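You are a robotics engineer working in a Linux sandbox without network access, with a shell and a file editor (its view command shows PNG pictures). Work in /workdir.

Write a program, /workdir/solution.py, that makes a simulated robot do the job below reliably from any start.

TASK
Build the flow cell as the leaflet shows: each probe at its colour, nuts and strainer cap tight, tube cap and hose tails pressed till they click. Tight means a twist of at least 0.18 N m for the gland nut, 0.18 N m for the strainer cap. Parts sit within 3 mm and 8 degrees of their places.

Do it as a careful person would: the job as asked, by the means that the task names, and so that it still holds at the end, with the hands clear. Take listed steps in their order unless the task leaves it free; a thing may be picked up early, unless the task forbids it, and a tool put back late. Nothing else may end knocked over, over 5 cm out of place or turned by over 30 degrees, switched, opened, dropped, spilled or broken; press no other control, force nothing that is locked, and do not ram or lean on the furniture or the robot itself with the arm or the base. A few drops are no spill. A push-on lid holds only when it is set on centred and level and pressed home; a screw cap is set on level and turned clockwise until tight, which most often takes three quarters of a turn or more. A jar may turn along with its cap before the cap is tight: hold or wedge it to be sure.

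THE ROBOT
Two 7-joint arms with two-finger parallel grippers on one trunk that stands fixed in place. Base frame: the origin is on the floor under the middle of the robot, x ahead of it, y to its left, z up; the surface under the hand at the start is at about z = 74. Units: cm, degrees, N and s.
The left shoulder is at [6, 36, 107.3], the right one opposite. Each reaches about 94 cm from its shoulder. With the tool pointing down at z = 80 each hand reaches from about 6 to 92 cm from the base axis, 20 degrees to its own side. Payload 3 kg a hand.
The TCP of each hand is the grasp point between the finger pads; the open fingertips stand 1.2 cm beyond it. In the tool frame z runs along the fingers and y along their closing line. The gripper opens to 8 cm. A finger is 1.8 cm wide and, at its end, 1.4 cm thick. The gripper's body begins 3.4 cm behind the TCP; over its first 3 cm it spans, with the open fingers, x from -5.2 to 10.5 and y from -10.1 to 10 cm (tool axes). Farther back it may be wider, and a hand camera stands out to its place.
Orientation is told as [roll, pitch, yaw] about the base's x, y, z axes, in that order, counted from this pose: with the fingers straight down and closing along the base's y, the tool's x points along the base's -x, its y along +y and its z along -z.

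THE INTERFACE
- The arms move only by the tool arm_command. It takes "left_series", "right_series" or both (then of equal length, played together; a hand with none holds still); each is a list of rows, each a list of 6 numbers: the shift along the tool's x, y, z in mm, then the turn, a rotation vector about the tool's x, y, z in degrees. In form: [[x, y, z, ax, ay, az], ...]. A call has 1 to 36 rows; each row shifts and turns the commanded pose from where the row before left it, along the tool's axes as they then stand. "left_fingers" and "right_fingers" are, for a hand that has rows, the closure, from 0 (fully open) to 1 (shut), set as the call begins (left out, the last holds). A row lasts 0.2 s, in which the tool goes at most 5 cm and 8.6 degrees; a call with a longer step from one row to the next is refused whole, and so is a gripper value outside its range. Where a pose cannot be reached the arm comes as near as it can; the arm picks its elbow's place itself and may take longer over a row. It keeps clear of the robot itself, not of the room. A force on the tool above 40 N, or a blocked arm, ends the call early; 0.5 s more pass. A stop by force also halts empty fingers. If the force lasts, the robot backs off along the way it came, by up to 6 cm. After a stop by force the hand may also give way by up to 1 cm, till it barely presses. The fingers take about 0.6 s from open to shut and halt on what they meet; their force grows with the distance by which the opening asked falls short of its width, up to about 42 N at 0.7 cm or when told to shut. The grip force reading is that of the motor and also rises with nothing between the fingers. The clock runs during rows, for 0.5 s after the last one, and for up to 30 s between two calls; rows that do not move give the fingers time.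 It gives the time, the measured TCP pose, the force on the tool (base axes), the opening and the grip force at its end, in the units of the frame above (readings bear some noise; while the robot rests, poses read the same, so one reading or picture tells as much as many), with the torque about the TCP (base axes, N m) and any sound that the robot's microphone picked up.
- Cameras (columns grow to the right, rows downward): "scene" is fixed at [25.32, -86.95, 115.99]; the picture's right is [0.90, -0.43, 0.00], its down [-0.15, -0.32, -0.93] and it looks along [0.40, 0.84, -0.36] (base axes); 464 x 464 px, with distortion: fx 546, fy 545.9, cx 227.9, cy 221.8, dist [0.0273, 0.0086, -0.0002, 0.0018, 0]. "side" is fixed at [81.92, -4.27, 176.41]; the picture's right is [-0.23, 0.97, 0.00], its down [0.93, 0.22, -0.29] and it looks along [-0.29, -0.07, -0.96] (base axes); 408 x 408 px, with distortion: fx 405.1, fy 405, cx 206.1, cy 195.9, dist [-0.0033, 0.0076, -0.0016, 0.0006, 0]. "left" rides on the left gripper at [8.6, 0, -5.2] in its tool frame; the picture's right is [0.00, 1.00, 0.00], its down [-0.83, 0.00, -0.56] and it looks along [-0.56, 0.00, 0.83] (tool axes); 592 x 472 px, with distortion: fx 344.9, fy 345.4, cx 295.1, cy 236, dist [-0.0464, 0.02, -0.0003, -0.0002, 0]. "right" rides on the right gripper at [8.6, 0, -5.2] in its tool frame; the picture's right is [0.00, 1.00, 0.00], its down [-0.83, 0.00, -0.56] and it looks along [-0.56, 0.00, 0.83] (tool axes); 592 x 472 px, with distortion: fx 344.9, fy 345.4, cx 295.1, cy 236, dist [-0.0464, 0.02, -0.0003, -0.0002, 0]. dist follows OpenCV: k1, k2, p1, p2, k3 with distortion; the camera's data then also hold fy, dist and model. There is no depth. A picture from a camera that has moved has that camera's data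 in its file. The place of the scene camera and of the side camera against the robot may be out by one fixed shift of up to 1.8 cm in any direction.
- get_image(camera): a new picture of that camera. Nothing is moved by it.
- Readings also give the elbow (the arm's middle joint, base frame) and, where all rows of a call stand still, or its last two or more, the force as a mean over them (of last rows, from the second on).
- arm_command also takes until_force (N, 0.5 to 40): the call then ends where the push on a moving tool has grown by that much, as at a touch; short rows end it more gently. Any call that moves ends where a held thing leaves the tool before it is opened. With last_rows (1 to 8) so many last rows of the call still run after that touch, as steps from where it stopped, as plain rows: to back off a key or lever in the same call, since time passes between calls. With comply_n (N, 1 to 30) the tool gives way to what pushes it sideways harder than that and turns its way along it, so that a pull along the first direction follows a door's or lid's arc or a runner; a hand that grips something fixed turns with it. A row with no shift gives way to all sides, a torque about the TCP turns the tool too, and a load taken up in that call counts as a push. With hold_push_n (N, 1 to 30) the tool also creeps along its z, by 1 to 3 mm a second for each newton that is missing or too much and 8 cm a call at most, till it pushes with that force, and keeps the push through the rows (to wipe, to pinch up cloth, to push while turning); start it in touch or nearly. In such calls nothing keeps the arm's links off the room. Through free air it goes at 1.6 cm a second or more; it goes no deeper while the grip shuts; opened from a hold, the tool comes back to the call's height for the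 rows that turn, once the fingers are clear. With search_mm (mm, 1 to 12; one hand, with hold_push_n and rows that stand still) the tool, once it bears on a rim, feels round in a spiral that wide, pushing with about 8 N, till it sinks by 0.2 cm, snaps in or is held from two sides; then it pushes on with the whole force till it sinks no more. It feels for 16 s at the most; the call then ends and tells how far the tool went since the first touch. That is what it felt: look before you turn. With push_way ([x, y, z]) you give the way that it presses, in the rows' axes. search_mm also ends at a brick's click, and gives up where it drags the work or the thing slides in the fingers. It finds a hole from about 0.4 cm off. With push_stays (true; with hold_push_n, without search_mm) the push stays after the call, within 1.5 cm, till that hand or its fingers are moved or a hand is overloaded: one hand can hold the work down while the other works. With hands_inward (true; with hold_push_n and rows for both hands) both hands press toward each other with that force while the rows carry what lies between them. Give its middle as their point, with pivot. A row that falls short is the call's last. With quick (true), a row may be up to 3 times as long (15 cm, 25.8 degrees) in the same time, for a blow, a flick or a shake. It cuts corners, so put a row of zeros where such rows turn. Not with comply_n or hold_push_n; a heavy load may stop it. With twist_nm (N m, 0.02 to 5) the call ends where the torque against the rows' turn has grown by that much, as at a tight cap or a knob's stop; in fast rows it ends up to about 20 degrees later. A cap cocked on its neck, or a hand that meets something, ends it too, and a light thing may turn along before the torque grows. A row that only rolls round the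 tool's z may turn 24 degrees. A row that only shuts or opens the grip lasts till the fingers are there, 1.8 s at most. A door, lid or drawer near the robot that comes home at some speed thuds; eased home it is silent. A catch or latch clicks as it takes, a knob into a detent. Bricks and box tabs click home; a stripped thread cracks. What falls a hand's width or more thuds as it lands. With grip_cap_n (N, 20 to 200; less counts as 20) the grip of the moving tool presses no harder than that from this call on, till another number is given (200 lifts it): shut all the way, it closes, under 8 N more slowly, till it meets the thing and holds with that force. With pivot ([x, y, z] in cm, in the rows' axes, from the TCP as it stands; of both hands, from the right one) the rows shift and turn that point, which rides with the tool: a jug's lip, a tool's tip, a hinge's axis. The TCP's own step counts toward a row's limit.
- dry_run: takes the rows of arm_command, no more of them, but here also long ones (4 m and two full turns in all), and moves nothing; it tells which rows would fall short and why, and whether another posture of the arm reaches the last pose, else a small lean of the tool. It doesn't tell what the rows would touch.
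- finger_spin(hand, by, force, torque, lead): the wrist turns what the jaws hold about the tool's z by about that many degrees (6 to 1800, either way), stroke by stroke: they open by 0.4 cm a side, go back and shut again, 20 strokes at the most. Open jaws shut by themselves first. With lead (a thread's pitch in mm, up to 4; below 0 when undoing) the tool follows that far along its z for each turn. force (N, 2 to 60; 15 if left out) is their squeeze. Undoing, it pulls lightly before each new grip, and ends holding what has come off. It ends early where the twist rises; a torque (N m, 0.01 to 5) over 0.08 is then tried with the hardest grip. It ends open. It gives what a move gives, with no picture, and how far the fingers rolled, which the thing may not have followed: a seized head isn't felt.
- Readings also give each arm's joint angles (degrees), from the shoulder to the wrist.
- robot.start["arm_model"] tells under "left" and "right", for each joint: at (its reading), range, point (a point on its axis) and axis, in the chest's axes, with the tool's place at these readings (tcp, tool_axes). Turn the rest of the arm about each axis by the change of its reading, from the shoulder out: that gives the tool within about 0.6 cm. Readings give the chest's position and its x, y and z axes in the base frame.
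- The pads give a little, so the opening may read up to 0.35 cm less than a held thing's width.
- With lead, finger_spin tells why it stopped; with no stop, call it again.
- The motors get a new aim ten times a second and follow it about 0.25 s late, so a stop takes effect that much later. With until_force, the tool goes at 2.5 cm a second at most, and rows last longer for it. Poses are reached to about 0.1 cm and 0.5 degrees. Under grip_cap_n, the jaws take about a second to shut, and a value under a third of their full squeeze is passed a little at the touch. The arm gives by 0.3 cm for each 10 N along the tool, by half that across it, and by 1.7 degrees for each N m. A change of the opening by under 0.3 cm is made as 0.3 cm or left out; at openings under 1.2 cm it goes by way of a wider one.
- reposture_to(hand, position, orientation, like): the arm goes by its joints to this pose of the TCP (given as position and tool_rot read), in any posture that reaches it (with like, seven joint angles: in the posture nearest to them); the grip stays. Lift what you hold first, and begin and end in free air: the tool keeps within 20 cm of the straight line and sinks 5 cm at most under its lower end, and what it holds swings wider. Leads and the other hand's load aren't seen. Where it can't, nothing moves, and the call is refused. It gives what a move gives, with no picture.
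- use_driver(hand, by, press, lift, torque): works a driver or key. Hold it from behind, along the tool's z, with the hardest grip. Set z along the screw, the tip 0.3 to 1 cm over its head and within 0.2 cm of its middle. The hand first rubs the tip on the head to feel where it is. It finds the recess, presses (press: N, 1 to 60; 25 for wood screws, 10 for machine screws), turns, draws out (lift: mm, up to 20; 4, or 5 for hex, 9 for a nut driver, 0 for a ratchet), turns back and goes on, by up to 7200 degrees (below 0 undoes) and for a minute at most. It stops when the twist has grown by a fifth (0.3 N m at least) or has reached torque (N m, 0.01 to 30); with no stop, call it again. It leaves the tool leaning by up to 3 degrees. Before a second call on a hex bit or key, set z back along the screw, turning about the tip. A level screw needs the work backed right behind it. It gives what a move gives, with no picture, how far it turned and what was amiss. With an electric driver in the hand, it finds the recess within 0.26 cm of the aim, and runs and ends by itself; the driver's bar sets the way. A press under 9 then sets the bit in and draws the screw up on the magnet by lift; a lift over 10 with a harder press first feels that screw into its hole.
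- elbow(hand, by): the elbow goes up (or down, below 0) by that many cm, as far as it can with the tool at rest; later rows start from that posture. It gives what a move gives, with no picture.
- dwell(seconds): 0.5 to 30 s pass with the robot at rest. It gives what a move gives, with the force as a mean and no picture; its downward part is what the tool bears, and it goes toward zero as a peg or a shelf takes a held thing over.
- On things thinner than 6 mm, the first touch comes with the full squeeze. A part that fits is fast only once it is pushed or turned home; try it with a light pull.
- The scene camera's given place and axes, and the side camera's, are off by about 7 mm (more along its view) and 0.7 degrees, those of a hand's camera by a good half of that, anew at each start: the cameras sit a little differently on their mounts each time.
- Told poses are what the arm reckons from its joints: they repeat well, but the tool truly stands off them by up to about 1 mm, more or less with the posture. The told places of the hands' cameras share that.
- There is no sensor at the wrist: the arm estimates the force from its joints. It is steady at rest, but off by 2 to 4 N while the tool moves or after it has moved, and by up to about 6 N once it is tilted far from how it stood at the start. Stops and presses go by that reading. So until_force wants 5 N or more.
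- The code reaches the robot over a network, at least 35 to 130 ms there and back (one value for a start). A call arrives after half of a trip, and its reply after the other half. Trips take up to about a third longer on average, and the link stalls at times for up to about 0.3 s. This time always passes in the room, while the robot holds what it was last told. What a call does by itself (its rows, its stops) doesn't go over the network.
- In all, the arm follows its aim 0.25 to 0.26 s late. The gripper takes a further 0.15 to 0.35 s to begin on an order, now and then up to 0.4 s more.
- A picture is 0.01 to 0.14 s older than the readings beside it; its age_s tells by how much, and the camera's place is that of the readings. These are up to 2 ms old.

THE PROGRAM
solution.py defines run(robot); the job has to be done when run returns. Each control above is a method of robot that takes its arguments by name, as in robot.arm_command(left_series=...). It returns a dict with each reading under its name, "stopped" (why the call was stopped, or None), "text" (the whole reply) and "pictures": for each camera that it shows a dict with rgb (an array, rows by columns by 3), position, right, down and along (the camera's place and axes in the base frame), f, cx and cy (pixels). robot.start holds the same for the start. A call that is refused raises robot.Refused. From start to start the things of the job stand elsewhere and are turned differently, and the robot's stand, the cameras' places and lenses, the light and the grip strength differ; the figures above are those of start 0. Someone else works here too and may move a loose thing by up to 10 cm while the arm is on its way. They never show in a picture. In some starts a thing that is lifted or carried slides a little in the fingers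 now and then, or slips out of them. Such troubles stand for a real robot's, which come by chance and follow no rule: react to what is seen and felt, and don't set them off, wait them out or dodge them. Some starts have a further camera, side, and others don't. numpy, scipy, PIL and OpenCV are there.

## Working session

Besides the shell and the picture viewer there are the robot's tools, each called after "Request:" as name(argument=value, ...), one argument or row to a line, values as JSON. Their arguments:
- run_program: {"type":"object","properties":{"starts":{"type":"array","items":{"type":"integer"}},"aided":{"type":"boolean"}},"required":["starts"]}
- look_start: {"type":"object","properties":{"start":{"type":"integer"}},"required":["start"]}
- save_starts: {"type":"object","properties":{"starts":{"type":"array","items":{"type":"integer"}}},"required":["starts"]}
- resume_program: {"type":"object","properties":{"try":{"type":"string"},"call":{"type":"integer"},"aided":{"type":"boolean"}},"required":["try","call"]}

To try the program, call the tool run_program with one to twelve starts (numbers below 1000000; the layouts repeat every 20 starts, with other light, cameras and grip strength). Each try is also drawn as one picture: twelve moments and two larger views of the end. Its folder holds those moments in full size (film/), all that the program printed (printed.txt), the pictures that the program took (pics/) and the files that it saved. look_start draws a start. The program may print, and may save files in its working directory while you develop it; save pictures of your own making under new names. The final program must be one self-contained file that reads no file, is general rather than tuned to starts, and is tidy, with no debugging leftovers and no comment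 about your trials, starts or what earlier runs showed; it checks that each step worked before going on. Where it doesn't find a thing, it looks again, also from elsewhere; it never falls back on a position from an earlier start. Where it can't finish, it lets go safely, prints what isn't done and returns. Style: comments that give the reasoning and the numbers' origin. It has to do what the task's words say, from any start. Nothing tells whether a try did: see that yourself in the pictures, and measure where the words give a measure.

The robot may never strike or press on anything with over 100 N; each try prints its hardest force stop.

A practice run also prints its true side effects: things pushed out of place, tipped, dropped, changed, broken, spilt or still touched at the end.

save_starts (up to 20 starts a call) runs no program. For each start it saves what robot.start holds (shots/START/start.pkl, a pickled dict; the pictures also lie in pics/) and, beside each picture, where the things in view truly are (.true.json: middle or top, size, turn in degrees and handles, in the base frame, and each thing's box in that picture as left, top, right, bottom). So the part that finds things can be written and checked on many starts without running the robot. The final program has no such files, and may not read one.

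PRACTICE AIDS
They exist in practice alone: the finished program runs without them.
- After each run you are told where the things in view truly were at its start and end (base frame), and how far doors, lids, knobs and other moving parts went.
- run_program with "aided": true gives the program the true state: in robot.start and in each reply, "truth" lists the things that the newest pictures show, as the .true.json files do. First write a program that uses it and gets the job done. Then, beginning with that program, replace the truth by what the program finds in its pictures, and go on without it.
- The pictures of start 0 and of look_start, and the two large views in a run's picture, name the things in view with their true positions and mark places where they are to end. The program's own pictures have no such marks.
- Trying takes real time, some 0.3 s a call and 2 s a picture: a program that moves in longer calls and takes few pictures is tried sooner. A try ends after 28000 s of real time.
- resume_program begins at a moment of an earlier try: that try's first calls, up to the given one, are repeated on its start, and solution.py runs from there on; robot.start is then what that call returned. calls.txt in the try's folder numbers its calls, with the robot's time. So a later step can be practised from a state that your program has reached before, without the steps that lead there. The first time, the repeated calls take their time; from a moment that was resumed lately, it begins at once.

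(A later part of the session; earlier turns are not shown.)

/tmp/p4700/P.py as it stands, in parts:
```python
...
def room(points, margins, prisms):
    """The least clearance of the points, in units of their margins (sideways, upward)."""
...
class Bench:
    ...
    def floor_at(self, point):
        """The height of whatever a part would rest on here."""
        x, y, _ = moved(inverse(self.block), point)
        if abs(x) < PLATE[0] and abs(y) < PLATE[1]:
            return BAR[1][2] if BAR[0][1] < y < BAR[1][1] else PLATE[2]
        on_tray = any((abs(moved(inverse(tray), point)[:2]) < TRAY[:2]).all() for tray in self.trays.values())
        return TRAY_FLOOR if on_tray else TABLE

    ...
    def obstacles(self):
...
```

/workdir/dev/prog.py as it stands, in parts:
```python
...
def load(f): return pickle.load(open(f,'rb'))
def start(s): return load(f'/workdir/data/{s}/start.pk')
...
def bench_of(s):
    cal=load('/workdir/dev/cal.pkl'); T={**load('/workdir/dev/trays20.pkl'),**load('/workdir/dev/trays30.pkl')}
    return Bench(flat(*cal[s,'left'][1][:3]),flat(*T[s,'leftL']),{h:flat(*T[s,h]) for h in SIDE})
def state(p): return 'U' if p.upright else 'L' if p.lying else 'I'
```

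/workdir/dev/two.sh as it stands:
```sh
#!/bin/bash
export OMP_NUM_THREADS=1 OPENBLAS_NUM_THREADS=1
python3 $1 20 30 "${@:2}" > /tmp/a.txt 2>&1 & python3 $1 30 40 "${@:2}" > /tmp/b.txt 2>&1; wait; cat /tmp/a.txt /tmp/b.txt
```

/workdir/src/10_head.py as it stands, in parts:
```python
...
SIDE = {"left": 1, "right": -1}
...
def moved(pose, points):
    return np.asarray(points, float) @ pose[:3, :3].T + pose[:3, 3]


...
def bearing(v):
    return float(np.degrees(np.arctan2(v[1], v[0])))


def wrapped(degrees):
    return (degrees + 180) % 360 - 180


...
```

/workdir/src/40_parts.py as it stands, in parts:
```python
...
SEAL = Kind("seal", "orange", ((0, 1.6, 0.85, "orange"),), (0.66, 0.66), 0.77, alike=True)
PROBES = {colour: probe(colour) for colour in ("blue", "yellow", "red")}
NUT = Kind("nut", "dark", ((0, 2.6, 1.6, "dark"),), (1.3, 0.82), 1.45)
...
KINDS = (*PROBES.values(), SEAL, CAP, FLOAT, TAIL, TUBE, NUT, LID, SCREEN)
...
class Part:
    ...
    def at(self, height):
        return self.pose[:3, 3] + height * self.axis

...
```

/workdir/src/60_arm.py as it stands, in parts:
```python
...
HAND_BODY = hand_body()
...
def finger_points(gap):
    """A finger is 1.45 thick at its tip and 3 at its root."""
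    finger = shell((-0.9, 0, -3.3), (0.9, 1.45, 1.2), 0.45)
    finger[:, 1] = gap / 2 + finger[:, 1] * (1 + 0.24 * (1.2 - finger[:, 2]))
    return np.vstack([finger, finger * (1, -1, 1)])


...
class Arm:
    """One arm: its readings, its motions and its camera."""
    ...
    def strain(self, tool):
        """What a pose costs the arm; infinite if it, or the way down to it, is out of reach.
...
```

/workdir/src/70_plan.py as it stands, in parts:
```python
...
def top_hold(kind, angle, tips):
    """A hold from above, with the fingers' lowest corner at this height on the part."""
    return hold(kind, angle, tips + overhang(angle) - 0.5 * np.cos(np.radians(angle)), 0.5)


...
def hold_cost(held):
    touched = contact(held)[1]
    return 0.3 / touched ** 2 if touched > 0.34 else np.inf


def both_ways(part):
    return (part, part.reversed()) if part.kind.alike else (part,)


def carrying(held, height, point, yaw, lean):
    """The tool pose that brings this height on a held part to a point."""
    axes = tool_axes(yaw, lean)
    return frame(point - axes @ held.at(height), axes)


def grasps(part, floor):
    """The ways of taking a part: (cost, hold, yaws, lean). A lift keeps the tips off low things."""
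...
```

```bash
cd /workdir && dev/two.sh dev/t18.py; cat dev/t12.py; ls dev
```

```text
0 3s/0 seal:U(4.8)l-0/0>(0.3)l-60/0 | nut:U(3.4)l-75/-12>(1.9)l-30/-12 turn r290 | nut:U(2.5)l-30/0>(1.9)l-60/0 turn l290 | nut:U(2.2)l-30/0>(1.6)l-60/0 turn l290 | cap:U(1.1)r-0/0>(0.3)r30/0 turn r230 | cap:U(1.1)r60/0>(0.2)r45/0 press (0.2)r45/0 | tail:L(16.0)r111/-21>HO-24>(3.1)l-60/-24 press (0.3)r30/0 | tail:L(16.8)r-86/29>HO-24>(3.3)l-90/-24 press (1.1)r120/0
1 3s/1 seal:L(10.8)l-39/0>HO0>(0.9)r60/0 | nut:U(2.1)l-30/0>(1.5)l-60/0 turn l290 | nut:U(2.1)l-15/0>(1.5)l-45/0 turn l290 | nut:U(2.1)l-30/0>(1.5)l-45/0 turn l290 | cap:U(1.2)r15/0>(0.2)r45/0 turn r290 | cap:U(3.0)r30/-12>(1.1)r45/-12 press (0.8)l-45/0 | tail:L(11.0)r171/-5>HO0>(1.5)l-30/0 press (0.6)r60/0 | tail:L(12.7)r42/-4>HO0>(2.3)l15/0 press (1.5)l15/0
2 3s/1 nut:U(2.1)l-30/0>(1.5)l-60/0 turn l290 | nut:U(2.1)l-45/0>(1.5)l-60/0 turn l290 | nut:U(2.1)l-30/0>(1.5)l-60/0 turn l290 | cap:U(1.1)r15/0>(0.3)r30/0 turn r290 | cap:U(0.9)r15/0>(0.2)r60/0 press (0.2)r60/0 | tail:L(9.9)r-173/-2>HO0>(1.3)l-105/0 press (0.3)r45/0 | tail:L(15.7)r150/-1>HO-24>(3.4)l-105/-24 press (1.1)r105/0
3 3s/1 seal:U(6.3)l15/-24>(1.5)l-45/-24 | nut:U(2.1)l-30/0>(1.5)l-45/0 turn l290 | nut:U(2.7)l-45/0>(1.1)l-60/0 turn r290 | nut:U(3.5)l-45/-12>(2.1)l-45/-12 turn r290 | cap:U(2.1)r75/0>(0.9)r60/0 turn l290 | cap:U(1.1)r-15/0>(0.2)r30/0 press (0.2)r30/0 | tail:L(9.3)r164/-1>HO0>(0.9)l-45/0 press (0.5)r75/0 | tail:L(13.1)r70/20>HO-24>(3.6)l-0/-24 press (1.9)r-150/0
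4 2s/0 seal:NOGRASP | seal:NOGRASP | nut:U(2.1)l-30/0>(1.5)l-45/0 turn l290 | nut:U(2.1)l-45/0>(1.5)l-60/0 turn l290 | nut:U(2.8)l-30/0>(1.3)l-60/0 turn r290 | cap:U(1.0)r15/0>(0.3)r60/0 turn r290 | cap:U(0.9)r15/0>(0.3)r30/0 press (0.3)r30/0 | tail:L(14.4)r151/-20>HO0>(0.9)l-45/0 press (0.4)r75/0 | tail:NOGRASP press (1.9)r-150/0
5 3s/1 seal:U(5.0)l15/12>(0.9)l-60/12 | nut:U(2.3)l-30/0>(1.6)l-60/0 turn l290 | nut:U(2.3)l-30/0>(1.6)l-60/0 turn l290 | nut:U(2.4)l-15/0>(1.6)l-60/0 turn l290 | cap:U(1.2)r-0/0>(0.3)r60/0 turn r290 | cap:U(0.9)r15/0>(0.3)r60/0 press (0.3)r60/0 | tail:L(9.9)r170/-17>HO0>(0.8)l-75/0 press (0.3)r45/0 | tail:L(19.7)l-63/-2>HO0>(3.3)r-30/0 press (1.0)l-30/0
6 3s/1 nut:U(2.1)l-30/0>(1.5)l-45/0 turn l290 | nut:U(2.1)l-15/0>(1.5)l-45/0 turn l290 | nut:U(2.5)l-30/0>(1.9)l-45/0 turn l290 | cap:U(4.8)l-45/-24>(1.6)l-60/-24 turn l290 | cap:U(1.1)r15/0>(0.2)r45/0 press (0.2)r45/0 | tail:U(2.3)r30/0>(1.8)r-0/0 press (0.8)l-45/0 | tail:L(11.1)r137/-17>HO12>(2.4)l-150/12 press (2.0)r-150/0
7 4s/2 nut:U(2.1)l-15/0>(1.5)l-45/0 turn l290 | nut:U(2.1)l-30/0>(1.5)l-45/0 turn l290 | nut:U(2.1)l-30/0>(1.5)l-45/0 turn l290 | cap:U(3.3)r75/0>(1.0)r30/0 turn r290 | cap:U(1.1)r-0/0>(0.3)r60/0 press (0.3)r60/0 | tail:U(3.0)r90/-12>(1.5)r60/-12 press (0.9)l-15/0 | tail:L(10.2)l-106/-1>HO0>(2.3)r105/0 press (1.6)r105/0
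8 2s/0 nut:U(2.3)l-45/0>(1.7)l-60/0 turn l290 | nut:U(2.3)l-30/0>(1.7)l-60/0 turn l290 | nut:U(2.3)l-30/0>(1.7)l-60/0 turn l290 | cap:U(1.2)r-0/0>(0.3)r45/0 turn r290 | cap:U(0.9)r15/0>(0.2)r45/0 press (0.2)r45/0 | tail:L(10.7)r59/-7>HO0>(0.8)l-60/0 press (0.3)r60/0 | tail:L(15.8)r99/19>HO-24>(3.0)l-0/-24 press (1.5)r150/0
9 2s/0 nut:U(2.2)l-15/0>(1.6)l-60/0 turn l290 | nut:U(2.4)l-60/0>(1.6)l-45/0 turn l290 | nut:U(2.3)l-15/0>(1.6)l-45/0 turn l290 | cap:U(2.3)l-60/0>(0.4)l-90/0 turn l290 | cap:U(2.6)r60/-12>(1.1)r60/-12 press (0.8)l-30/0 | tail:L(14.8)r76/27>HO-24>(2.7)l150/-24 press (0.3)r60/0 | tail:L(15.3)r116/26>HO-24>(3.1)l-165/-24 press (1.4)l-15/0
10 7s/5 nut:U(2.2)l-15/0>(1.6)l-45/0 turn l290 | nut:U(2.1)l-15/0>(1.5)l-45/0 turn l290 | nut:U(2.2)l-30/0>(1.5)l-45/0 turn l290 | cap:U(1.1)r75/0>(0.3)r60/0 turn r290 | cap:U(3.2)r90/-12>(1.4)r45/-12 press (0.8)l-45/0 | tail:U(0.9)r45/0>(0.4)r75/0 press (0.3)r60/0 | tail:L(10.8)r-155/-19>HO12>(1.8)l-30/12 press (2.0)l-45/0
11 1s/0 nut:U(2.1)l-45/0>(1.5)l-60/0 turn l290 | nut:U(2.1)l-30/0>(1.5)l-60/0 turn l290 | nut:U(2.2)l-30/0>(1.5)l-60/0 turn l290 | cap:U(1.4)r75/0>(0.2)r60/0 turn r290 | cap:U(1.1)r60/0>(0.2)r45/0 press (0.2)r45/0 | tail:L(11.3)r17/1>HO0>(0.9)l-45/0 press (0.3)r60/0 | tail:NOGRASP press (2.4)r-180/0
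12 2s/0 seal:U(5.6)l-165/-24>(1.5)l-45/-24 | nut:U(2.1)l-45/0>(1.5)l-45/0 turn l290 | nut:U(2.7)l15/0>(1.8)l-60/0 turn l290 | nut:U(3.2)l-75/-12>(1.6)l-60/-12 turn r290 | cap:U(1.3)r30/0>(0.5)r60/0 turn r290 | cap:U(0.9)r15/0>(0.2)r30/0 press (0.2)r30/0 | tail:L(10.6)r39/-0>HO0>(0.9)l-45/0 press (0.4)r75/0 | tail:NOGRASP press (2.3)r15/-12
13 6s/3 nut:U(2.1)l-15/0>(1.5)l-30/0 turn l290 | nut:U(2.1)l-15/0>(1.5)l-45/0 turn l290 | nut:U(2.1)l-0/0>(1.5)l-45/0 turn l290 | screen:U(8.9)r45/0>HO0>(1.0)l-45/0 | cap:U(3.2)l-75/0>(0.3)l-45/0 turn l290 | cap:U(1.4)r30/0>(0.7)r45/0 press (0.8)l-45/0 | tail:L(12.8)r85/25>HO-24>(2.4)l-60/-24 press (0.8)l-30/0 | tail:L(29.4)l-143/40>down[49. 14.] L(10.6)r120/-20>HO12>(2.0)l-135/12 press (1.9)r-150/0
14 3s/1 nut:U(2.2)l-30/0>(1.6)l-45/0 turn l290 | nut:U(2.2)l-45/0>(1.6)l-60/0 turn l290 | nut:U(2.2)l-30/0>(1.6)l-60/0 turn l290 | cap:U(1.0)r15/0>(0.3)r45/0 turn r290 | cap:U(0.9)r15/0>(0.2)r45/0 press (0.2)r45/0 | tail:L(9.8)l8/-20>HO0>(1.1)r120/0 press (0.2)l-45/0 | tail:L(11.5)r165/-24>HO12>(2.4)l-180/12 press (1.5)r165/0
15 2s/1 nut:U(2.1)l-30/0>(1.5)l-45/0 turn l290 | nut:U(2.1)l-30/0>(1.5)l-45/0 turn l290 | nut:U(2.5)l-15/0>(1.9)l-45/0 turn l290 | cap:U(2.4)r-0/0>(0.5)r15/0 turn r290 | cap:U(1.9)r-30/0>(0.9)r45/0 press (0.9)r45/0 | tail:U(0.7)r30/0>(0.2)r60/0 press (0.2)r60/0 | tail:L(17.3)l-79/-19>HO12>(2.2)r-75/12 press (2.6)r60/-12
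16 4s/2 nut:U(2.1)l-30/0>(1.5)l-45/0 turn l290 | nut:U(2.1)l-15/0>(1.5)l-45/0 turn l290 | nut:U(2.3)l-30/0>(1.6)l-60/0 turn l290 | cap:U(3.4)r120/0>(0.9)r45/0 turn l290 | cap:U(1.1)r75/0>(0.2)r60/0 press (0.2)r60/0 | tail:L(29.1)r-24/22>down[ 60. -26.] L(8.9)r75/-0>HO0>(1.0)l-90/0 press (1.1)l-75/0 | tail:NOGRASP press (1.3)r120/0
17 9s/4 nut:U(2.1)l-45/0>(1.5)l-60/0 turn l290 | nut:U(2.1)l-30/0>(1.5)l-60/0 turn l290 | nut:U(2.1)l-30/0>(1.5)l-45/0 turn l290 | cap:U(2.4)r-15/0>(0.4)r45/0 turn r290 | cap:U(1.3)r90/0>(0.2)r45/0 press (0.2)r45/0 | tail:L(11.6)r-174/5>HO0>(0.9)l-90/0 press (0.3)r60/0 | tail:L(28.6)r-37/10>down[ 65. -16.] L(10.9)r45/-0>HO0>(3.1)l-60/0 press (1.4)r-60/0
18 2s/1 nut:U(2.2)l-45/0>(1.6)l-45/0 turn l290 | nut:U(2.9)l-45/-12>(1.4)l-60/-12 turn r290 | nut:U(3.7)l-45/-12>(2.2)l-60/-12 turn r290 | cap:U(1.5)r15/0>(0.8)r45/0 turn r290 | cap:U(0.9)r15/0>(0.2)r30/0 press (0.2)r30/0 | tail:L(10.1)r-170/-25>HO0>(0.9)l-45/0 press (0.4)r75/0 | tail:L(13.9)r112/-7>HO-24>(3.5)l-15/-24 press (2.0)r-150/0
19 6s/3 seal:L(10.8)r75/4>HO0>(0.8)l-60/0 | nut:U(2.1)l-30/0>(1.5)l-45/0 turn l290 | nut:U(2.1)l-15/0>(1.5)l-45/0 turn l290 | nut:U(2.1)l-30/0>(1.5)l-60/0 turn l290 | cap:U(3.6)r45/-12>(1.6)r45/-12 turn l290 | cap:U(1.2)r75/0>(0.2)r45/0 press (0.2)r45/0 | tail:L(14.3)r127/-17>HO0>(0.9)l-45/0 press (0.8)l-45/0 | tail:L(25.7)r44/25>down[48.  1.] L(11.1)l-90/-0>HO-24>(3.2)r-30/-24 press (1.6)l-165/0
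from prog import *
PP={**load('dev/parts20.pkl'),**load('dev/parts30.pkl')}
K={k.name:k for k in KINDS}
cal=load('dev/cal.pkl')
ims=[]
for s in range(20,40):
    B=bench_of(s); im=np.full((260,560,3),255,np.uint8)
    def px(p): return (int(280-p[1]*4.5),int(250-(p[0]-38)*4.5))
    def poly(T,pts,c): cv2.polylines(im,[np.int32([px(p) for p in moved(T,pts)])],True,c,1,cv2.LINE_AA)
    rect=lambda a,b:np.array([(a,b,0),(a,-b,0),(-a,-b,0),(-a,b,0)],float)
    poly(B.block,rect(*PLATE[:2]),(0,0,0))
    for k,(c,_,r) in PORTS.items(): cv2.circle(im,px(moved(B.block,c)),int(r*4.5),(0,140,0) if k in('strainer',) else (200,100,0) if k=='sight' else (0,0,0),1,cv2.LINE_AA)
    for t in B.trays.values(): poly(t,rect(*TRAY[:2]),(150,150,150))
    poly(B.leaflet,LEAFLET[[0,1,3,2]],(0,0,255))
    col={'orange':(0,128,255),'blue':(255,0,0),'yellow':(0,200,200),'red':(0,0,255),'dark':(0,0,0),'either':(120,120,120),'green':(0,160,0),'cyan':(255,200,0),'purple':(200,0,200),'light':(200,200,200),'brass':(0,120,160)}
    for n,pose in PP[s]:
        p=Part(K[n],pose); cv2.line(im,px(p.at(0)),px(p.at(p.kind.length)),col[p.kind.mark],int(p.kind.radius*9),cv2.LINE_AA)
    for sg in(1,-1): cv2.circle(im,px((6,36*sg)),int(80*4.5),(255,180,180),1)
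    cv2.putText(im,str(s-20),(5,20),0,.7,(0,0,0),2); cv2.rectangle(im,(0,0),(559,259),(0,0,0),1); ims.append(im)
    print(s-20,cal[s,'left'][1][:3].round(0),''.join(n[0]+state(Part(K[n],p))+' ' for n,p in PP[s] if state(Part(K[n],p))!='U'))
cv2.imwrite('/tmp/lay.png',np.vstack([np.hstack(ims[i:i+3]+[ims[0]*0]*(3-len(ims[i:i+3]))) for i in range(0,20,3)]))
__pycache__
blk2.pkl
cal.pkl
cal7.pkl
data.py
e1.py
e2.py
e3.py
e4.py
e5.py
e6.py
e7.py
fitblock.py
lib0.py
lib1.py
mont.py
parts20.pkl
parts30.pkl
prog.py
short.sh
t1.py
t10.py
t11.py
t12.py
t13.py
t14.py
t15.py
t16.py
t17.py
t18.py
t2.py
t3.py
t4.py
t5.py
t6.py
t7.py
t8.py
t9.py
trays.pkl
trays20.pkl
trays30.pkl
two.sh
vis0.py
```

View /workdir/start0/pics/000_scene.png

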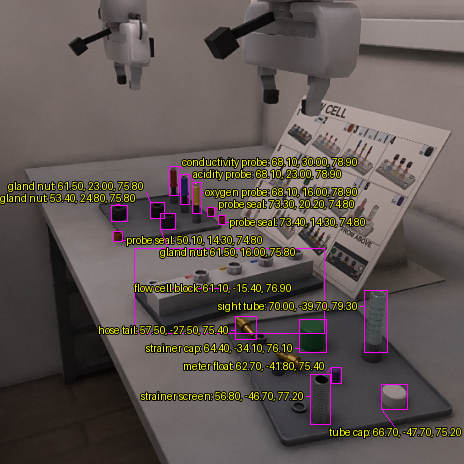

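```bash
cd /workdir && python3 dev/t12.py
```

```text
0 [  61.  -15. -176.] hL hL 
1 [66.  3. 79.] sL hL hL 
2 [ 58.  -6. 171.] hL hL 
3 [ 70.  -6. -89.] hL hL 
4 [ 66.  -6. -89.] sL hL hL 
5 [57. -5. 32.] hL hL 
6 [ 70.   3. -90.] hL 
7 [ 60.   7. 171.] hL 
8 [  59.   -5. -143.] hL hL 
9 [58.  8. 50.] hL hL 
10 [59.  9. 26.] hL 
11 [  54.   -7. -108.] hL hL 
12 [ 68.  -7. -93.] hL hL 
13 [ 70.  14. -83.] hL hL 
14 [  61.   -6. -133.] hL hL 
15 [ 66.  -1. -24.] hL 
16 [  60.    4. -173.] hL hL 
17 [58. -1.  3.] hL hL 
18 [ 70.  -8. -90.] hL hL 
19 [  65.    3. -105.] sL hL hL 
```

View /tmp/lay.png

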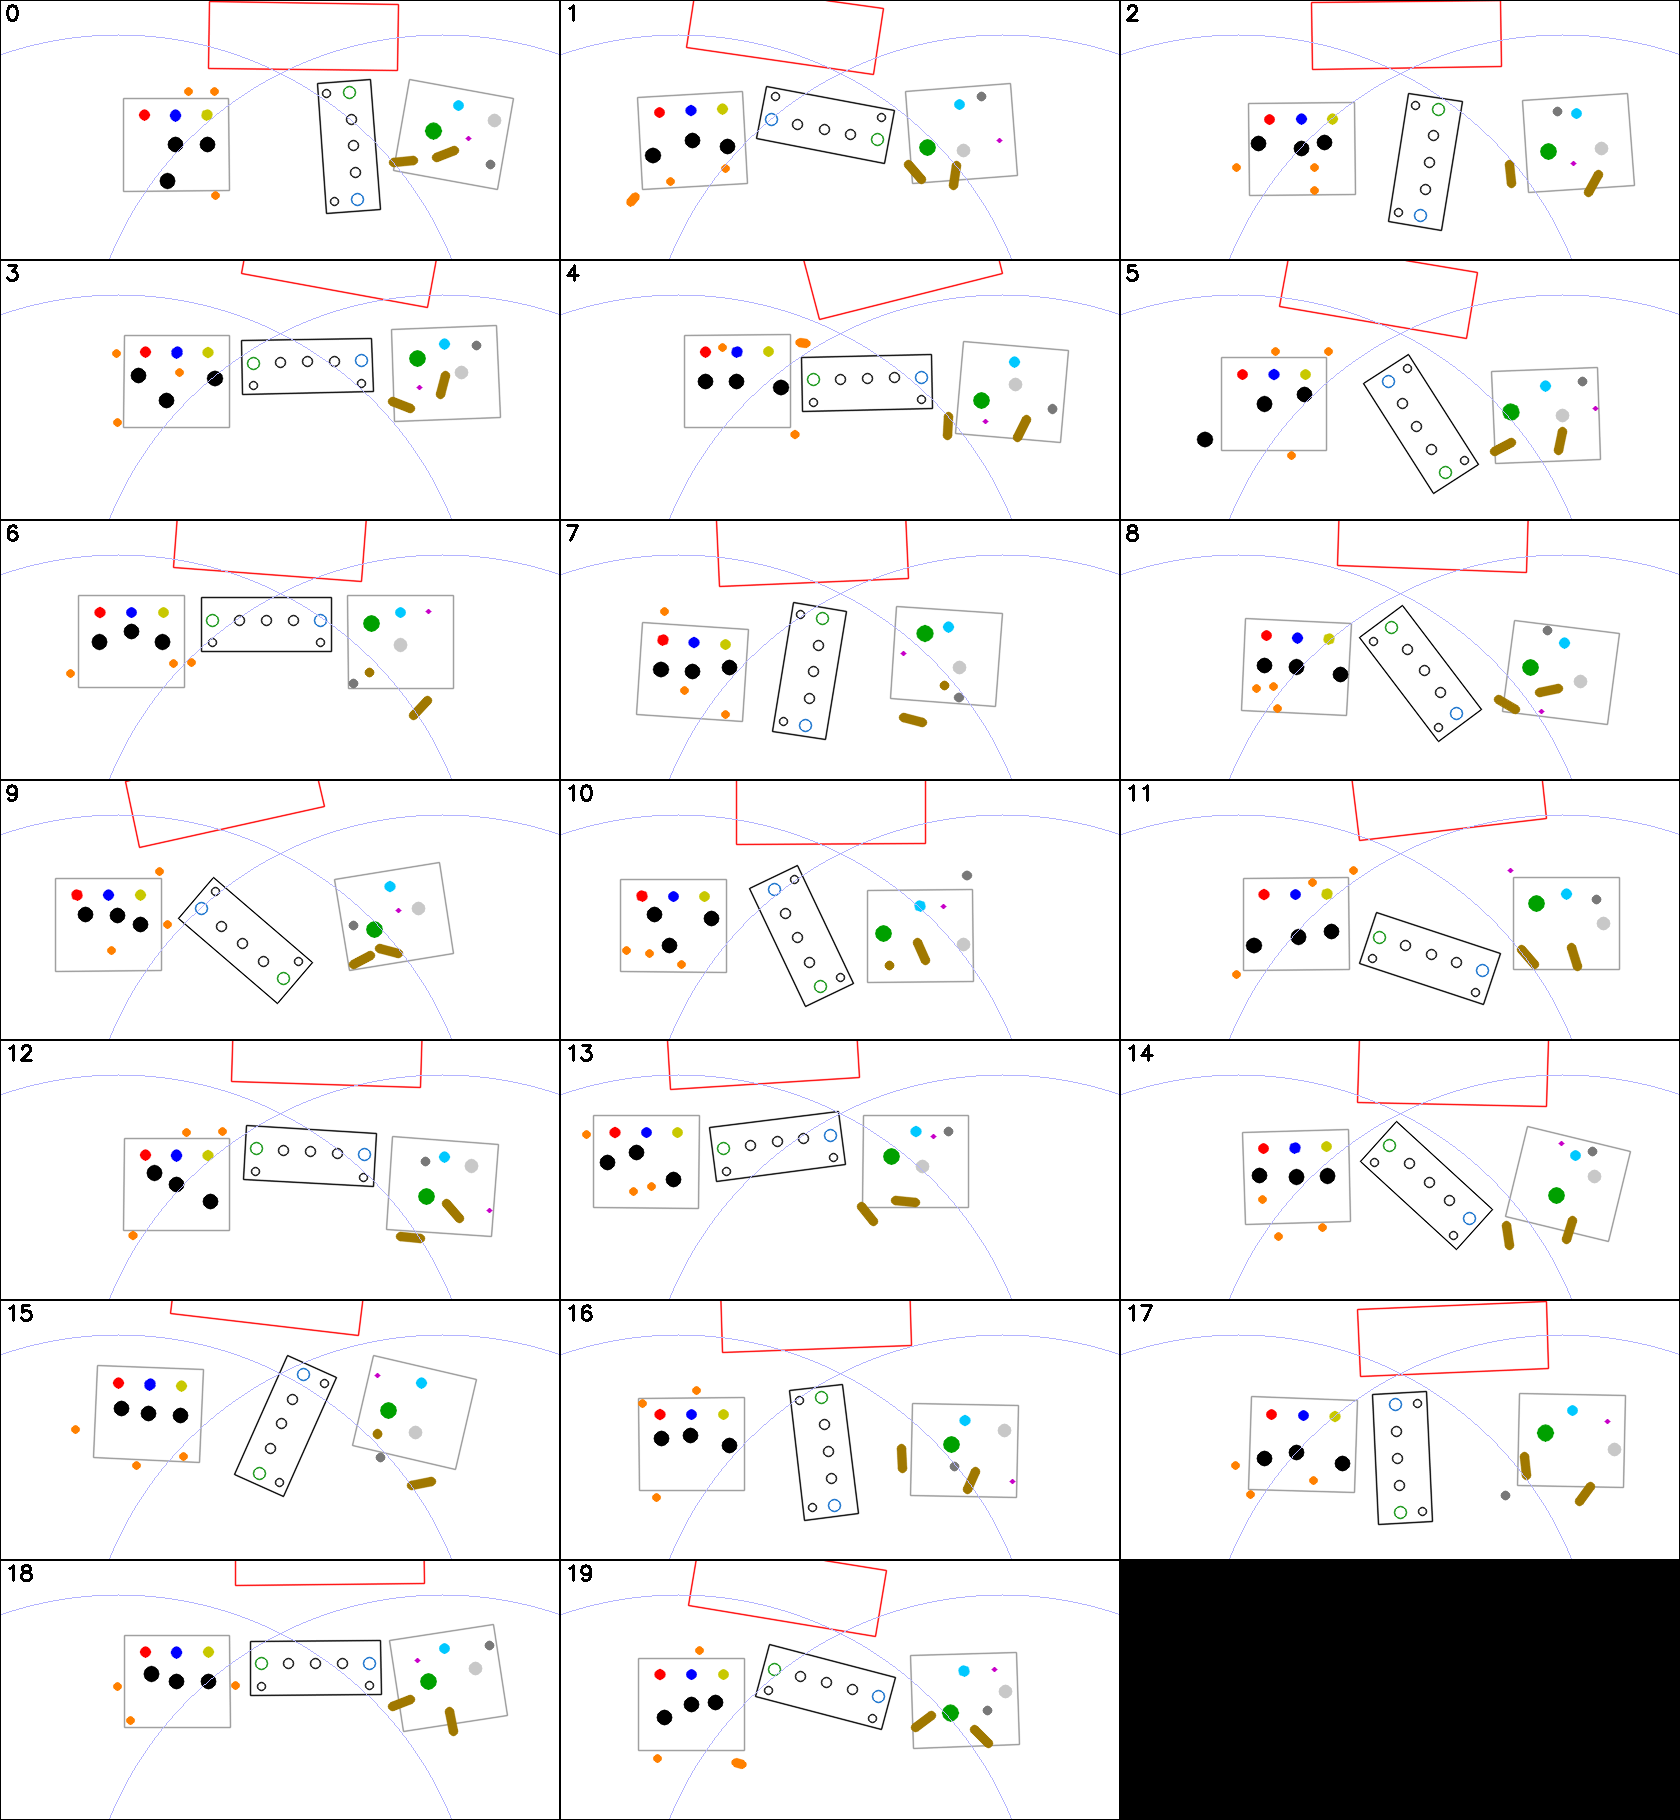

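```bash
cd /workdir && cat > dev/t19.py <<'EOF'
"""which leans/yaws free the blocked parts"""
from prog import *
PP={**load('dev/parts20.pkl'),**load('dev/parts30.pkl')}; K={k.name:k for k in KINDS}
s=24
B=bench_of(s); B.loose=[Part(K[n],p) for n,p in PP[s]]; R=dict(start(s)); arms=[Arm(None,h,R) for h in SIDE]
for p in B.loose:
    if p.kind in (SEAL,*PROBES.values(),NUT): print(p.kind.name,p.middle,p.axis)
print(B.block[:2,3],B.leaflet[:2,3],bearing(B.leaflet[:3,0]))
pr=B.obstacles()
for p in [p for p in B.loose if p.kind is SEAL]:
    print('seal',p.middle,state(p))
    if p.upright:
        for lean in (-27,-24,-12,0,12,24,36,48,56):
            held=top_hold(SEAL,lean,SEAL.tips); h=(0.5*Z-held.at(0))@held.axis; o=[]
            for yaw in range(-180,180,5):
                t=carrying(held,h,p.at(h),yaw,lean)
                rb=room(moved(t,HAND_BODY),(.9,.35),pr); rf=room(moved(t,finger_points(2.4)),(.3,.03),pr); st=min(a.strain(t) for a in arms)
                if rb>.1 and rf>.1: o.append(f'{yaw}:{rb:.1f}/{rf:.1f}/{st:.1f}')
            print(' ',lean,' '.join(o[:14]))
    else:
        for q in both_ways(p):
          for cost,held,yaws,lean in grasps(q,B.floor_at(q.middle)):
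            if cost>1.3: continue
            h=(0.5*Z-held.at(0))@held.axis; t=carrying(held,h,q.at(h),yaws[0],lean)
            rb=room(moved(t,HAND_BODY),(.9,.35),pr); rf=room(moved(t,finger_points(2.4)),(.3,.03),pr); st=min(a.strain(t) for a in arms)
            print(f'  y{wrapped(yaws[0]):.0f} l{lean:.0f} h{h:.1f} body {rb:.1f} fing {rf:.1f} strain {st:.1f} holdcost {hold_cost(held):.1f}')
EOF
python3 dev/t19.py | head -90
```

```text
blue probe [73.1  22.94 78.99] [ 0.03 -0.01  1.  ]
yellow probe [73.16 15.93 78.97] [ 0.   -0.01  1.  ]
red probe [73.12 29.91 78.99] [0.02 0.   1.  ]
seal [74.08 26.22 75.37] [-0.01  0.    1.  ]
seal [75.1   8.17 74.88] [0.1  0.99 0.05]
seal [54.77 10.01 74.84] [0.   0.01 1.  ]
nut [66.58 22.91 75.8 ] [-0.02  0.01  1.  ]
nut [65.28 13.11 75.79] [-0.01  0.01  1.  ]
nut [66.59 29.93 75.79] [-0.02 -0.    1.  ]
[66.23 -6.02] [ 85.46 -15.76] 14.118059832452067
seal [74.08 26.22 75.37] U
  -27 
  -24 
  -12 
  0 
  12 
  24 
  36 
  48 
  56 
seal [75.1   8.17 74.88] L
  y84 l-3 h-0.1 body 0.0 fing 0.0 strain inf holdcost 0.5
  y84 l45 h1.2 body 0.0 fing 1.2 strain 0.5 holdcost 0.3
  y84 l45 h1.6 body 0.0 fing 1.2 strain 0.5 holdcost 0.7
  y84 l45 h1.9 body 0.0 fing 1.2 strain 0.5 holdcost 2.4
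  y84 l35 h1.1 body 0.0 fing 1.2 strain 0.5 holdcost 0.2
  y84 l35 h1.4 body 0.0 fing 1.2 strain 0.5 holdcost 0.4
  y84 l35 h1.7 body 0.0 fing 1.2 strain 0.5 holdcost 0.8
  y-96 l-24 h0.9 body 0.0 fing 1.0 strain 0.4 holdcost 0.1
  y-96 l-24 h1.3 body 0.0 fing 1.1 strain 0.4 holdcost 0.2
  y-96 l-24 h1.6 body 0.0 fing 1.2 strain 0.4 holdcost 0.3
  y84 l-3 h0.8 body 0.0 fing 0.4 strain inf holdcost 0.1
  y84 l-3 h1.1 body 0.0 fing 0.6 strain inf holdcost 0.2
  y84 l-3 h1.5 body 0.0 fing 0.6 strain inf holdcost 0.3
  y-96 l3 h0.8 body 0.0 fing 0.4 strain 0.4 holdcost 0.1
  y-96 l3 h1.1 body 0.0 fing 0.6 strain 0.4 holdcost 0.2
  y-96 l3 h1.5 body 0.0 fing 0.6 strain 0.4 holdcost 0.3
  y84 l-3 h-0.1 body 0.0 fing 0.0 strain inf holdcost 0.5
  y84 l-3 h0.8 body 0.0 fing 0.4 strain inf holdcost 0.1
  y84 l-3 h1.1 body 0.0 fing 0.5 strain inf holdcost 0.2
  y84 l-3 h1.5 body 0.0 fing 0.7 strain inf holdcost 0.3
  y-96 l3 h0.8 body 0.0 fing 0.4 strain 0.4 holdcost 0.1
  y-96 l3 h1.1 body 0.0 fing 0.5 strain 0.4 holdcost 0.2
  y-96 l3 h1.5 body 0.0 fing 0.7 strain 0.4 holdcost 0.3
  y-96 l3 h-0.1 body 0.0 fing 0.7 strain 0.4 holdcost 0.5
  y-96 l51 h1.3 body 0.0 fing 0.0 strain 0.8 holdcost 0.4
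  y-96 l51 h1.7 body 0.0 fing 0.0 strain 0.7 holdcost 1.2
  y-96 l51 h2.0 body 0.0 fing 0.0 strain 0.7 holdcost inf
  y-96 l41 h1.1 body 0.0 fing 0.0 strain 0.9 holdcost 0.2
  y-96 l41 h1.5 body 0.0 fing 0.0 strain 0.9 holdcost 0.6
  y-96 l41 h1.8 body 0.0 fing 0.0 strain 0.8 holdcost inf
  y84 l-30 h1.0 body 0.0 fing 0.0 strain 0.8 holdcost 0.1
  y84 l-30 h1.3 body 0.0 fing 0.0 strain 0.8 holdcost 0.2
  y84 l-30 h1.7 body 0.0 fing 0.0 strain 0.7 holdcost 0.6
  y-96 l3 h0.8 body 0.0 fing 0.4 strain 0.4 holdcost 0.1
  y-96 l3 h1.1 body 0.0 fing 0.3 strain 0.5 holdcost 0.2
  y-96 l3 h1.5 body 0.0 fing 0.1 strain 0.5 holdcost 0.3
  y84 l-3 h0.8 body 0.0 fing 0.4 strain inf holdcost 0.1
  y84 l-3 h1.1 body 0.0 fing 0.3 strain inf holdcost 0.2
  y84 l-3 h1.5 body 0.0 fing 0.1 strain inf holdcost 0.3
  y-96 l3 h-0.1 body 0.0 fing 0.8 strain 0.4 holdcost 0.5
  y-96 l3 h0.8 body 0.0 fing 0.4 strain 0.4 holdcost 0.1
  y-96 l3 h1.1 body 0.0 fing 0.3 strain 0.5 holdcost 0.2
  y-96 l3 h1.5 body 0.0 fing 0.1 strain 0.5 holdcost 0.3
  y84 l-3 h0.8 body 0.0 fing 0.4 strain inf holdcost 0.1
  y84 l-3 h1.1 body 0.0 fing 0.3 strain inf holdcost 0.2
  y84 l-3 h1.5 body 0.0 fing 0.1 strain inf holdcost 0.3
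seal [54.77 10.01 74.84] U
  -27 -145:0.2/1.1/0.6 -140:0.6/1.1/0.6 -115:1.0/1.2/0.5 -110:1.2/1.2/0.5 -105:1.0/1.2/0.5 -100:1.0/1.2/0.4 -95:1.0/1.2/0.4 -90:1.0/1.2/0.4 -85:1.4/1.1/0.5 -80:2.4/0.5/0.6 -35:3.0/0.5/1.1 -30:3.0/1.1/0.6 -25:3.0/1.1/0.6 -20:3.0/1.1/0.6
  -24 -145:0.2/1.1/0.6 -140:0.7/1.1/0.6 -135:0.2/1.1/0.5 -115:0.9/1.2/0.5 -110:1.6/1.2/0.5 -105:1.9/1.2/0.4 -100:2.5/1.2/0.4 -95:2.7/1.2/0.4 -90:2.7/1.1/0.4 -85:2.9/1.0/0.5 -80:3.0/0.3/0.6 -35:3.0/0.7/0.6 -30:3.0/1.1/0.6 -25:3.0/1.1/0.6
  -12 -180:0.3/1.1/0.6 -175:1.4/1.1/0.6 -170:2.4/1.1/0.6 -165:3.0/1.1/0.6 -160:3.0/1.1/0.6 -155:3.0/1.1/0.6 -150:3.0/1.1/0.6 -145:2.4/1.1/0.5 -140:2.0/1.1/0.5 -135:1.7/1.1/0.5 -130:1.4/1.1/0.5 -125:1.0/1.1/0.5 -120:1.2/1.2/0.4 -115:1.4/1.2/0.4
  0 -180:3.0/1.1/0.6 -175:3.0/1.1/0.6 -170:3.0/1.1/0.6 -165:3.0/1.1/0.6 -160:3.0/1.1/0.6 -155:3.0/1.1/0.5 -150:3.0/1.1/0.5 -145:3.0/1.1/0.5 -140:3.0/1.1/0.5 -135:2.8/1.1/0.4 -130:2.0/1.1/0.4 -125:1.5/1.1/0.4 -120:1.2/1.2/0.4 -115:1.4/1.2/0.3
  12 -180:3.0/1.1/0.5 -175:3.0/1.1/0.6 -170:3.0/1.1/0.6 -165:3.0/1.1/0.6 -160:3.0/1.1/0.7 -155:3.0/1.1/0.6 -150:3.0/1.1/0.5 -145:3.0/1.1/0.4 -140:3.0/1.1/0.4 -135:3.0/1.1/0.4 -130:3.0/1.1/0.3 -125:2.3/1.2/0.3 -120:1.8/1.2/0.3 -115:1.7/1.2/0.3
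  24 -180:3.0/1.1/0.5 -175:3.0/1.1/0.7 -170:3.0/1.1/0.8 -165:3.0/1.1/0.8 -160:3.0/1.1/0.7 -155:3.0/1.1/0.6 -150:3.0/1.1/0.4 -145:3.0/1.1/0.3 -140:3.0/1.1/0.3 -135:3.0/1.1/0.3 -130:3.0/1.2/0.3 -125:3.0/1.2/0.2 -120:2.8/1.2/0.2 -115:2.3/1.2/0.2
  36 -180:3.0/1.1/0.5 -175:3.0/1.1/0.6 -170:3.0/1.1/0.8 -165:3.0/1.1/0.5 -160:3.0/1.1/0.4 -155:3.0/1.1/0.3 -150:3.0/1.1/0.2 -145:3.0/1.1/0.2 -140:3.0/1.1/0.2 -135:3.0/1.1/0.2 -130:3.0/1.1/0.2 -125:3.0/1.2/0.2 -120:2.9/1.2/0.2 -115:2.2/1.2/0.2
  48 -180:3.0/1.1/0.2 -175:3.0/1.1/0.3 -170:3.0/1.1/0.2 -165:3.0/1.1/0.2 -160:3.0/1.1/0.2 -155:3.0/1.1/0.2 -150:3.0/1.1/0.2 -145:3.0/1.1/0.2 -140:3.0/1.1/0.2 -135:3.0/1.1/0.2 -130:3.0/1.1/0.2 -125:3.0/1.1/0.1 -120:2.8/1.2/0.1 -115:2.1/1.2/0.1
  56 -180:0.4/1.1/0.2 -175:0.4/1.1/0.2 -170:0.4/1.1/0.2 -165:0.4/1.1/0.1 -160:0.4/1.1/0.1 -155:0.4/1.1/0.1 -150:0.4/1.1/0.1 -145:0.4/1.1/0.1 -140:0.4/1.1/0.1 -135:0.4/1.1/0.1 -130:0.4/1.1/0.1 -125:0.4/1.1/0.1 -120:0.4/1.2/0.1 -115:0.4/1.2/0.1
```

```bash
cd /workdir && cat dev/e7.py | head -120; cat dev/t9.py; cat dev/t8.py | head -40
```

```text
import os, pickle
def run(robot):
    start=int(os.getcwd().split('start')[-1]); rng=np.random.default_rng(start)
    R=dict(robot.start); arms={h:Arm(robot,h,R) for h in SIDE}; B=Bench(leaflet=flat(77,0,0)); pr=B.obstacles()
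    for a in arms.values(): a.travel(a.home,pr)
    a=arms['left' if start%2 else 'right']; log=[]; dry=[]
    def rnd(z):
        while True:
            p=np.array([rng.uniform(47,73),a.side*rng.uniform(-22,54),z]); lean=rng.choice([0,0,12,-12,24,-24,46,46]); t=frame(p,tool_axes(rng.uniform(-180,180),lean))
            w,span,roll,bend=a.posture(t)
            if span<(71.5 if z>80 else 73) and (z<80 or -200<roll<110): return t
    for k in range(90):
        g=rnd(76); top=raised(g,14); y0,l0=a.unwrapped_yaw(a.aim),0; y1,l1=a.unwrapped_yaw(g),yaw_and_lean(g)[1]
        poses=[frame(p[:3],tool_axes(*p[3:])) for p in np.linspace((*a.aim[:3,3],y0,l0),(*top[:3,3],y1,l1),5)[1:]]+[g]
        rows=[]; at=a.aim
        for p in poses:
            rows.append([*map(float,10*(p[:3,3]-at[:3,3])@at[:3,:3]),*map(float,Rotation.from_matrix(at[:3,:3].T@p[:3,:3]).as_rotvec(degrees=True))]); at=p
        o=robot.dry_run(**{a.name+'_series':rows}); dry.append((g,o['text']))
    pickle.dump(dry,open('dry.pk','wb'))
    for k in range(22):
        g=a.lifted(rnd(87),pr); t0=R['time_s']
        try: a.travel(g,pr); msg=''
        except Failed as e: msg=str(e)[:150]
        log.append((g,a.pose,a.read('joint angles'),a.read('elbow'),msg,R['text'],a.read('ft_force'),R['time_s']-t0))
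        j=a.read('joint angles')
        if msg or abs(j[0])>110 or abs(j[2])>100:
            try:
                R.update(robot.reposture_to(hand=a.name,position=list(map(float,a.home[:3,3])),orientation=[0,0,0],like=list(map(float,a.home_joints)))); a.aim=a.pose
                print(k,'repost',msg,j,a.read('joint angles'),R['time_s']-t0)
            except robot.Refused as e: print('refused',e)
    pickle.dump(log,open('log.pk','wb'))
from prog import *
cal=load('dev/cal.pkl'); out={}
for s in range(int(sys.argv[1]),int(sys.argv[2])):
  B=bench_of(s); T=[t for t in start(s)['truth'] if t['name'] in NAMES]; line=f'{s}'; F=[]
  for h in SIDE:
    vs=[view(f'data/{s}/{h}_s{i}.pkl',cal[s,h][0]) for i in range(3)]; t0=time.time()
    F+=find_parts(vs,WANT[h],B); line+=f' {time.time()-t0:.0f}s'
  used=set(); worst=0
  for t in T:
    c=[p for p in F if p.kind is NAMES[t['name']] and norm(p.middle-t['centre'])<1]
    if not c: line+=f' MISS {t["name"]} {t["centre"]}'; continue
    p=c[0]; used.add(p); worst=max(worst,norm(p.middle-t['centre'])); tilt=angle_between(p.axis,Z)
    if abs(tilt-t['tilt'])>8 or norm(p.middle-t['centre'])>.35: line+=f' OFF {t["name"]} {tilt:.0f}/{t["tilt"]} {p.middle-t["centre"]}'
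  for p in F:
    if p not in used: line+=f' +{p.kind.name} {state(p)} {p.middle.round(1)} {p.fit.share:.2f}'
  print(line,f'worst {worst:.2f} n={len(F)} minshare {min((round(p.fit.share,2),p.kind.name) for p in F)}',flush=True); out[s]=[(p.kind.name,p.pose) for p in F]
pickle.dump(out,open(f'dev/parts{sys.argv[1]}.pkl','wb'))
from prog import *
from dataclasses import replace
cal=load('dev/cal.pkl'); D={}
for s in range(20,40,2):
  T=start(s)['truth']
  for h in SIDE:
    vs=[view(f'data/{s}/{h}_s{i}.pkl',cal[s,h][0]) for i in range(3)]
    for i,t in enumerate(T):
        f=f'data/{s}/{h}_p{i}.pkl'
        if t['name'] in ('sight tube','meter float','strainer cap','strainer screen','acidity probe','tube cap') and t['tilt']<4 and glob.glob(f):
            D.setdefault(NAMES[t['name']].name,[]).append((frame((*t['centre'][:2],t['foot_top_z'][0]+cal[s,h][1][3]+.05)),view(f,cal[s,h][0]),vs))
def test(k,tag):
    E=[]
    for p0,c,vs in D[k.name]:
        g=fit_pose([c],k.outline,lambda v:shifted(p0,v),[0,0,0],[.3,.3,.03],(8,5,3,2)); a=fit_pose(vs,k.outline,lambda v:shifted(p0,v),[0,0,0],[.3,.3,.5],(4,3,2))
        d=g.values-a.values; E.append([g.share,a.share,a.values[2],d@c.tool[:3,0]])
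    print(k.name,tag,np.round(np.median(E,0),3),np.round(np.std(E,0),3))

for b in(2.3,2.4,2.5,2.6): test(replace(TUBE,drums=((0,b,1,'either'),(b,9.6,1,'cyan'))),(b,))
for c in(.1,.15,.2): test(replace(FLOAT,drums=((0,c,.55-c,'purple'),(c,1.8-c,.55,'purple'),(1.8-c,1.8,.55-c,'purple'))),(c,))
for c in(.1,.15,.2): test(replace(CAP,drums=((0,3.2-c,1.7,'green'),(3.2-c,3.2,1.7-c,'green'))),(c,))
for c in(.1,.15,.2): test(replace(LID,drums=((0,1.5-c,1.35,'light'),(1.5-c,1.5,1.35-c,'light'))),(c,))
for t in(8.1,8.2):
  for f,g in ((4.25,4.5),(4.3,4.55),(4.35,4.6)): test(replace(PROBES['blue'],drums=((0,f,.6,''),(f,g,1.,'blue'),(g,t,.75,'blue'),(t,8.9,.5,''))),(t,f))
```

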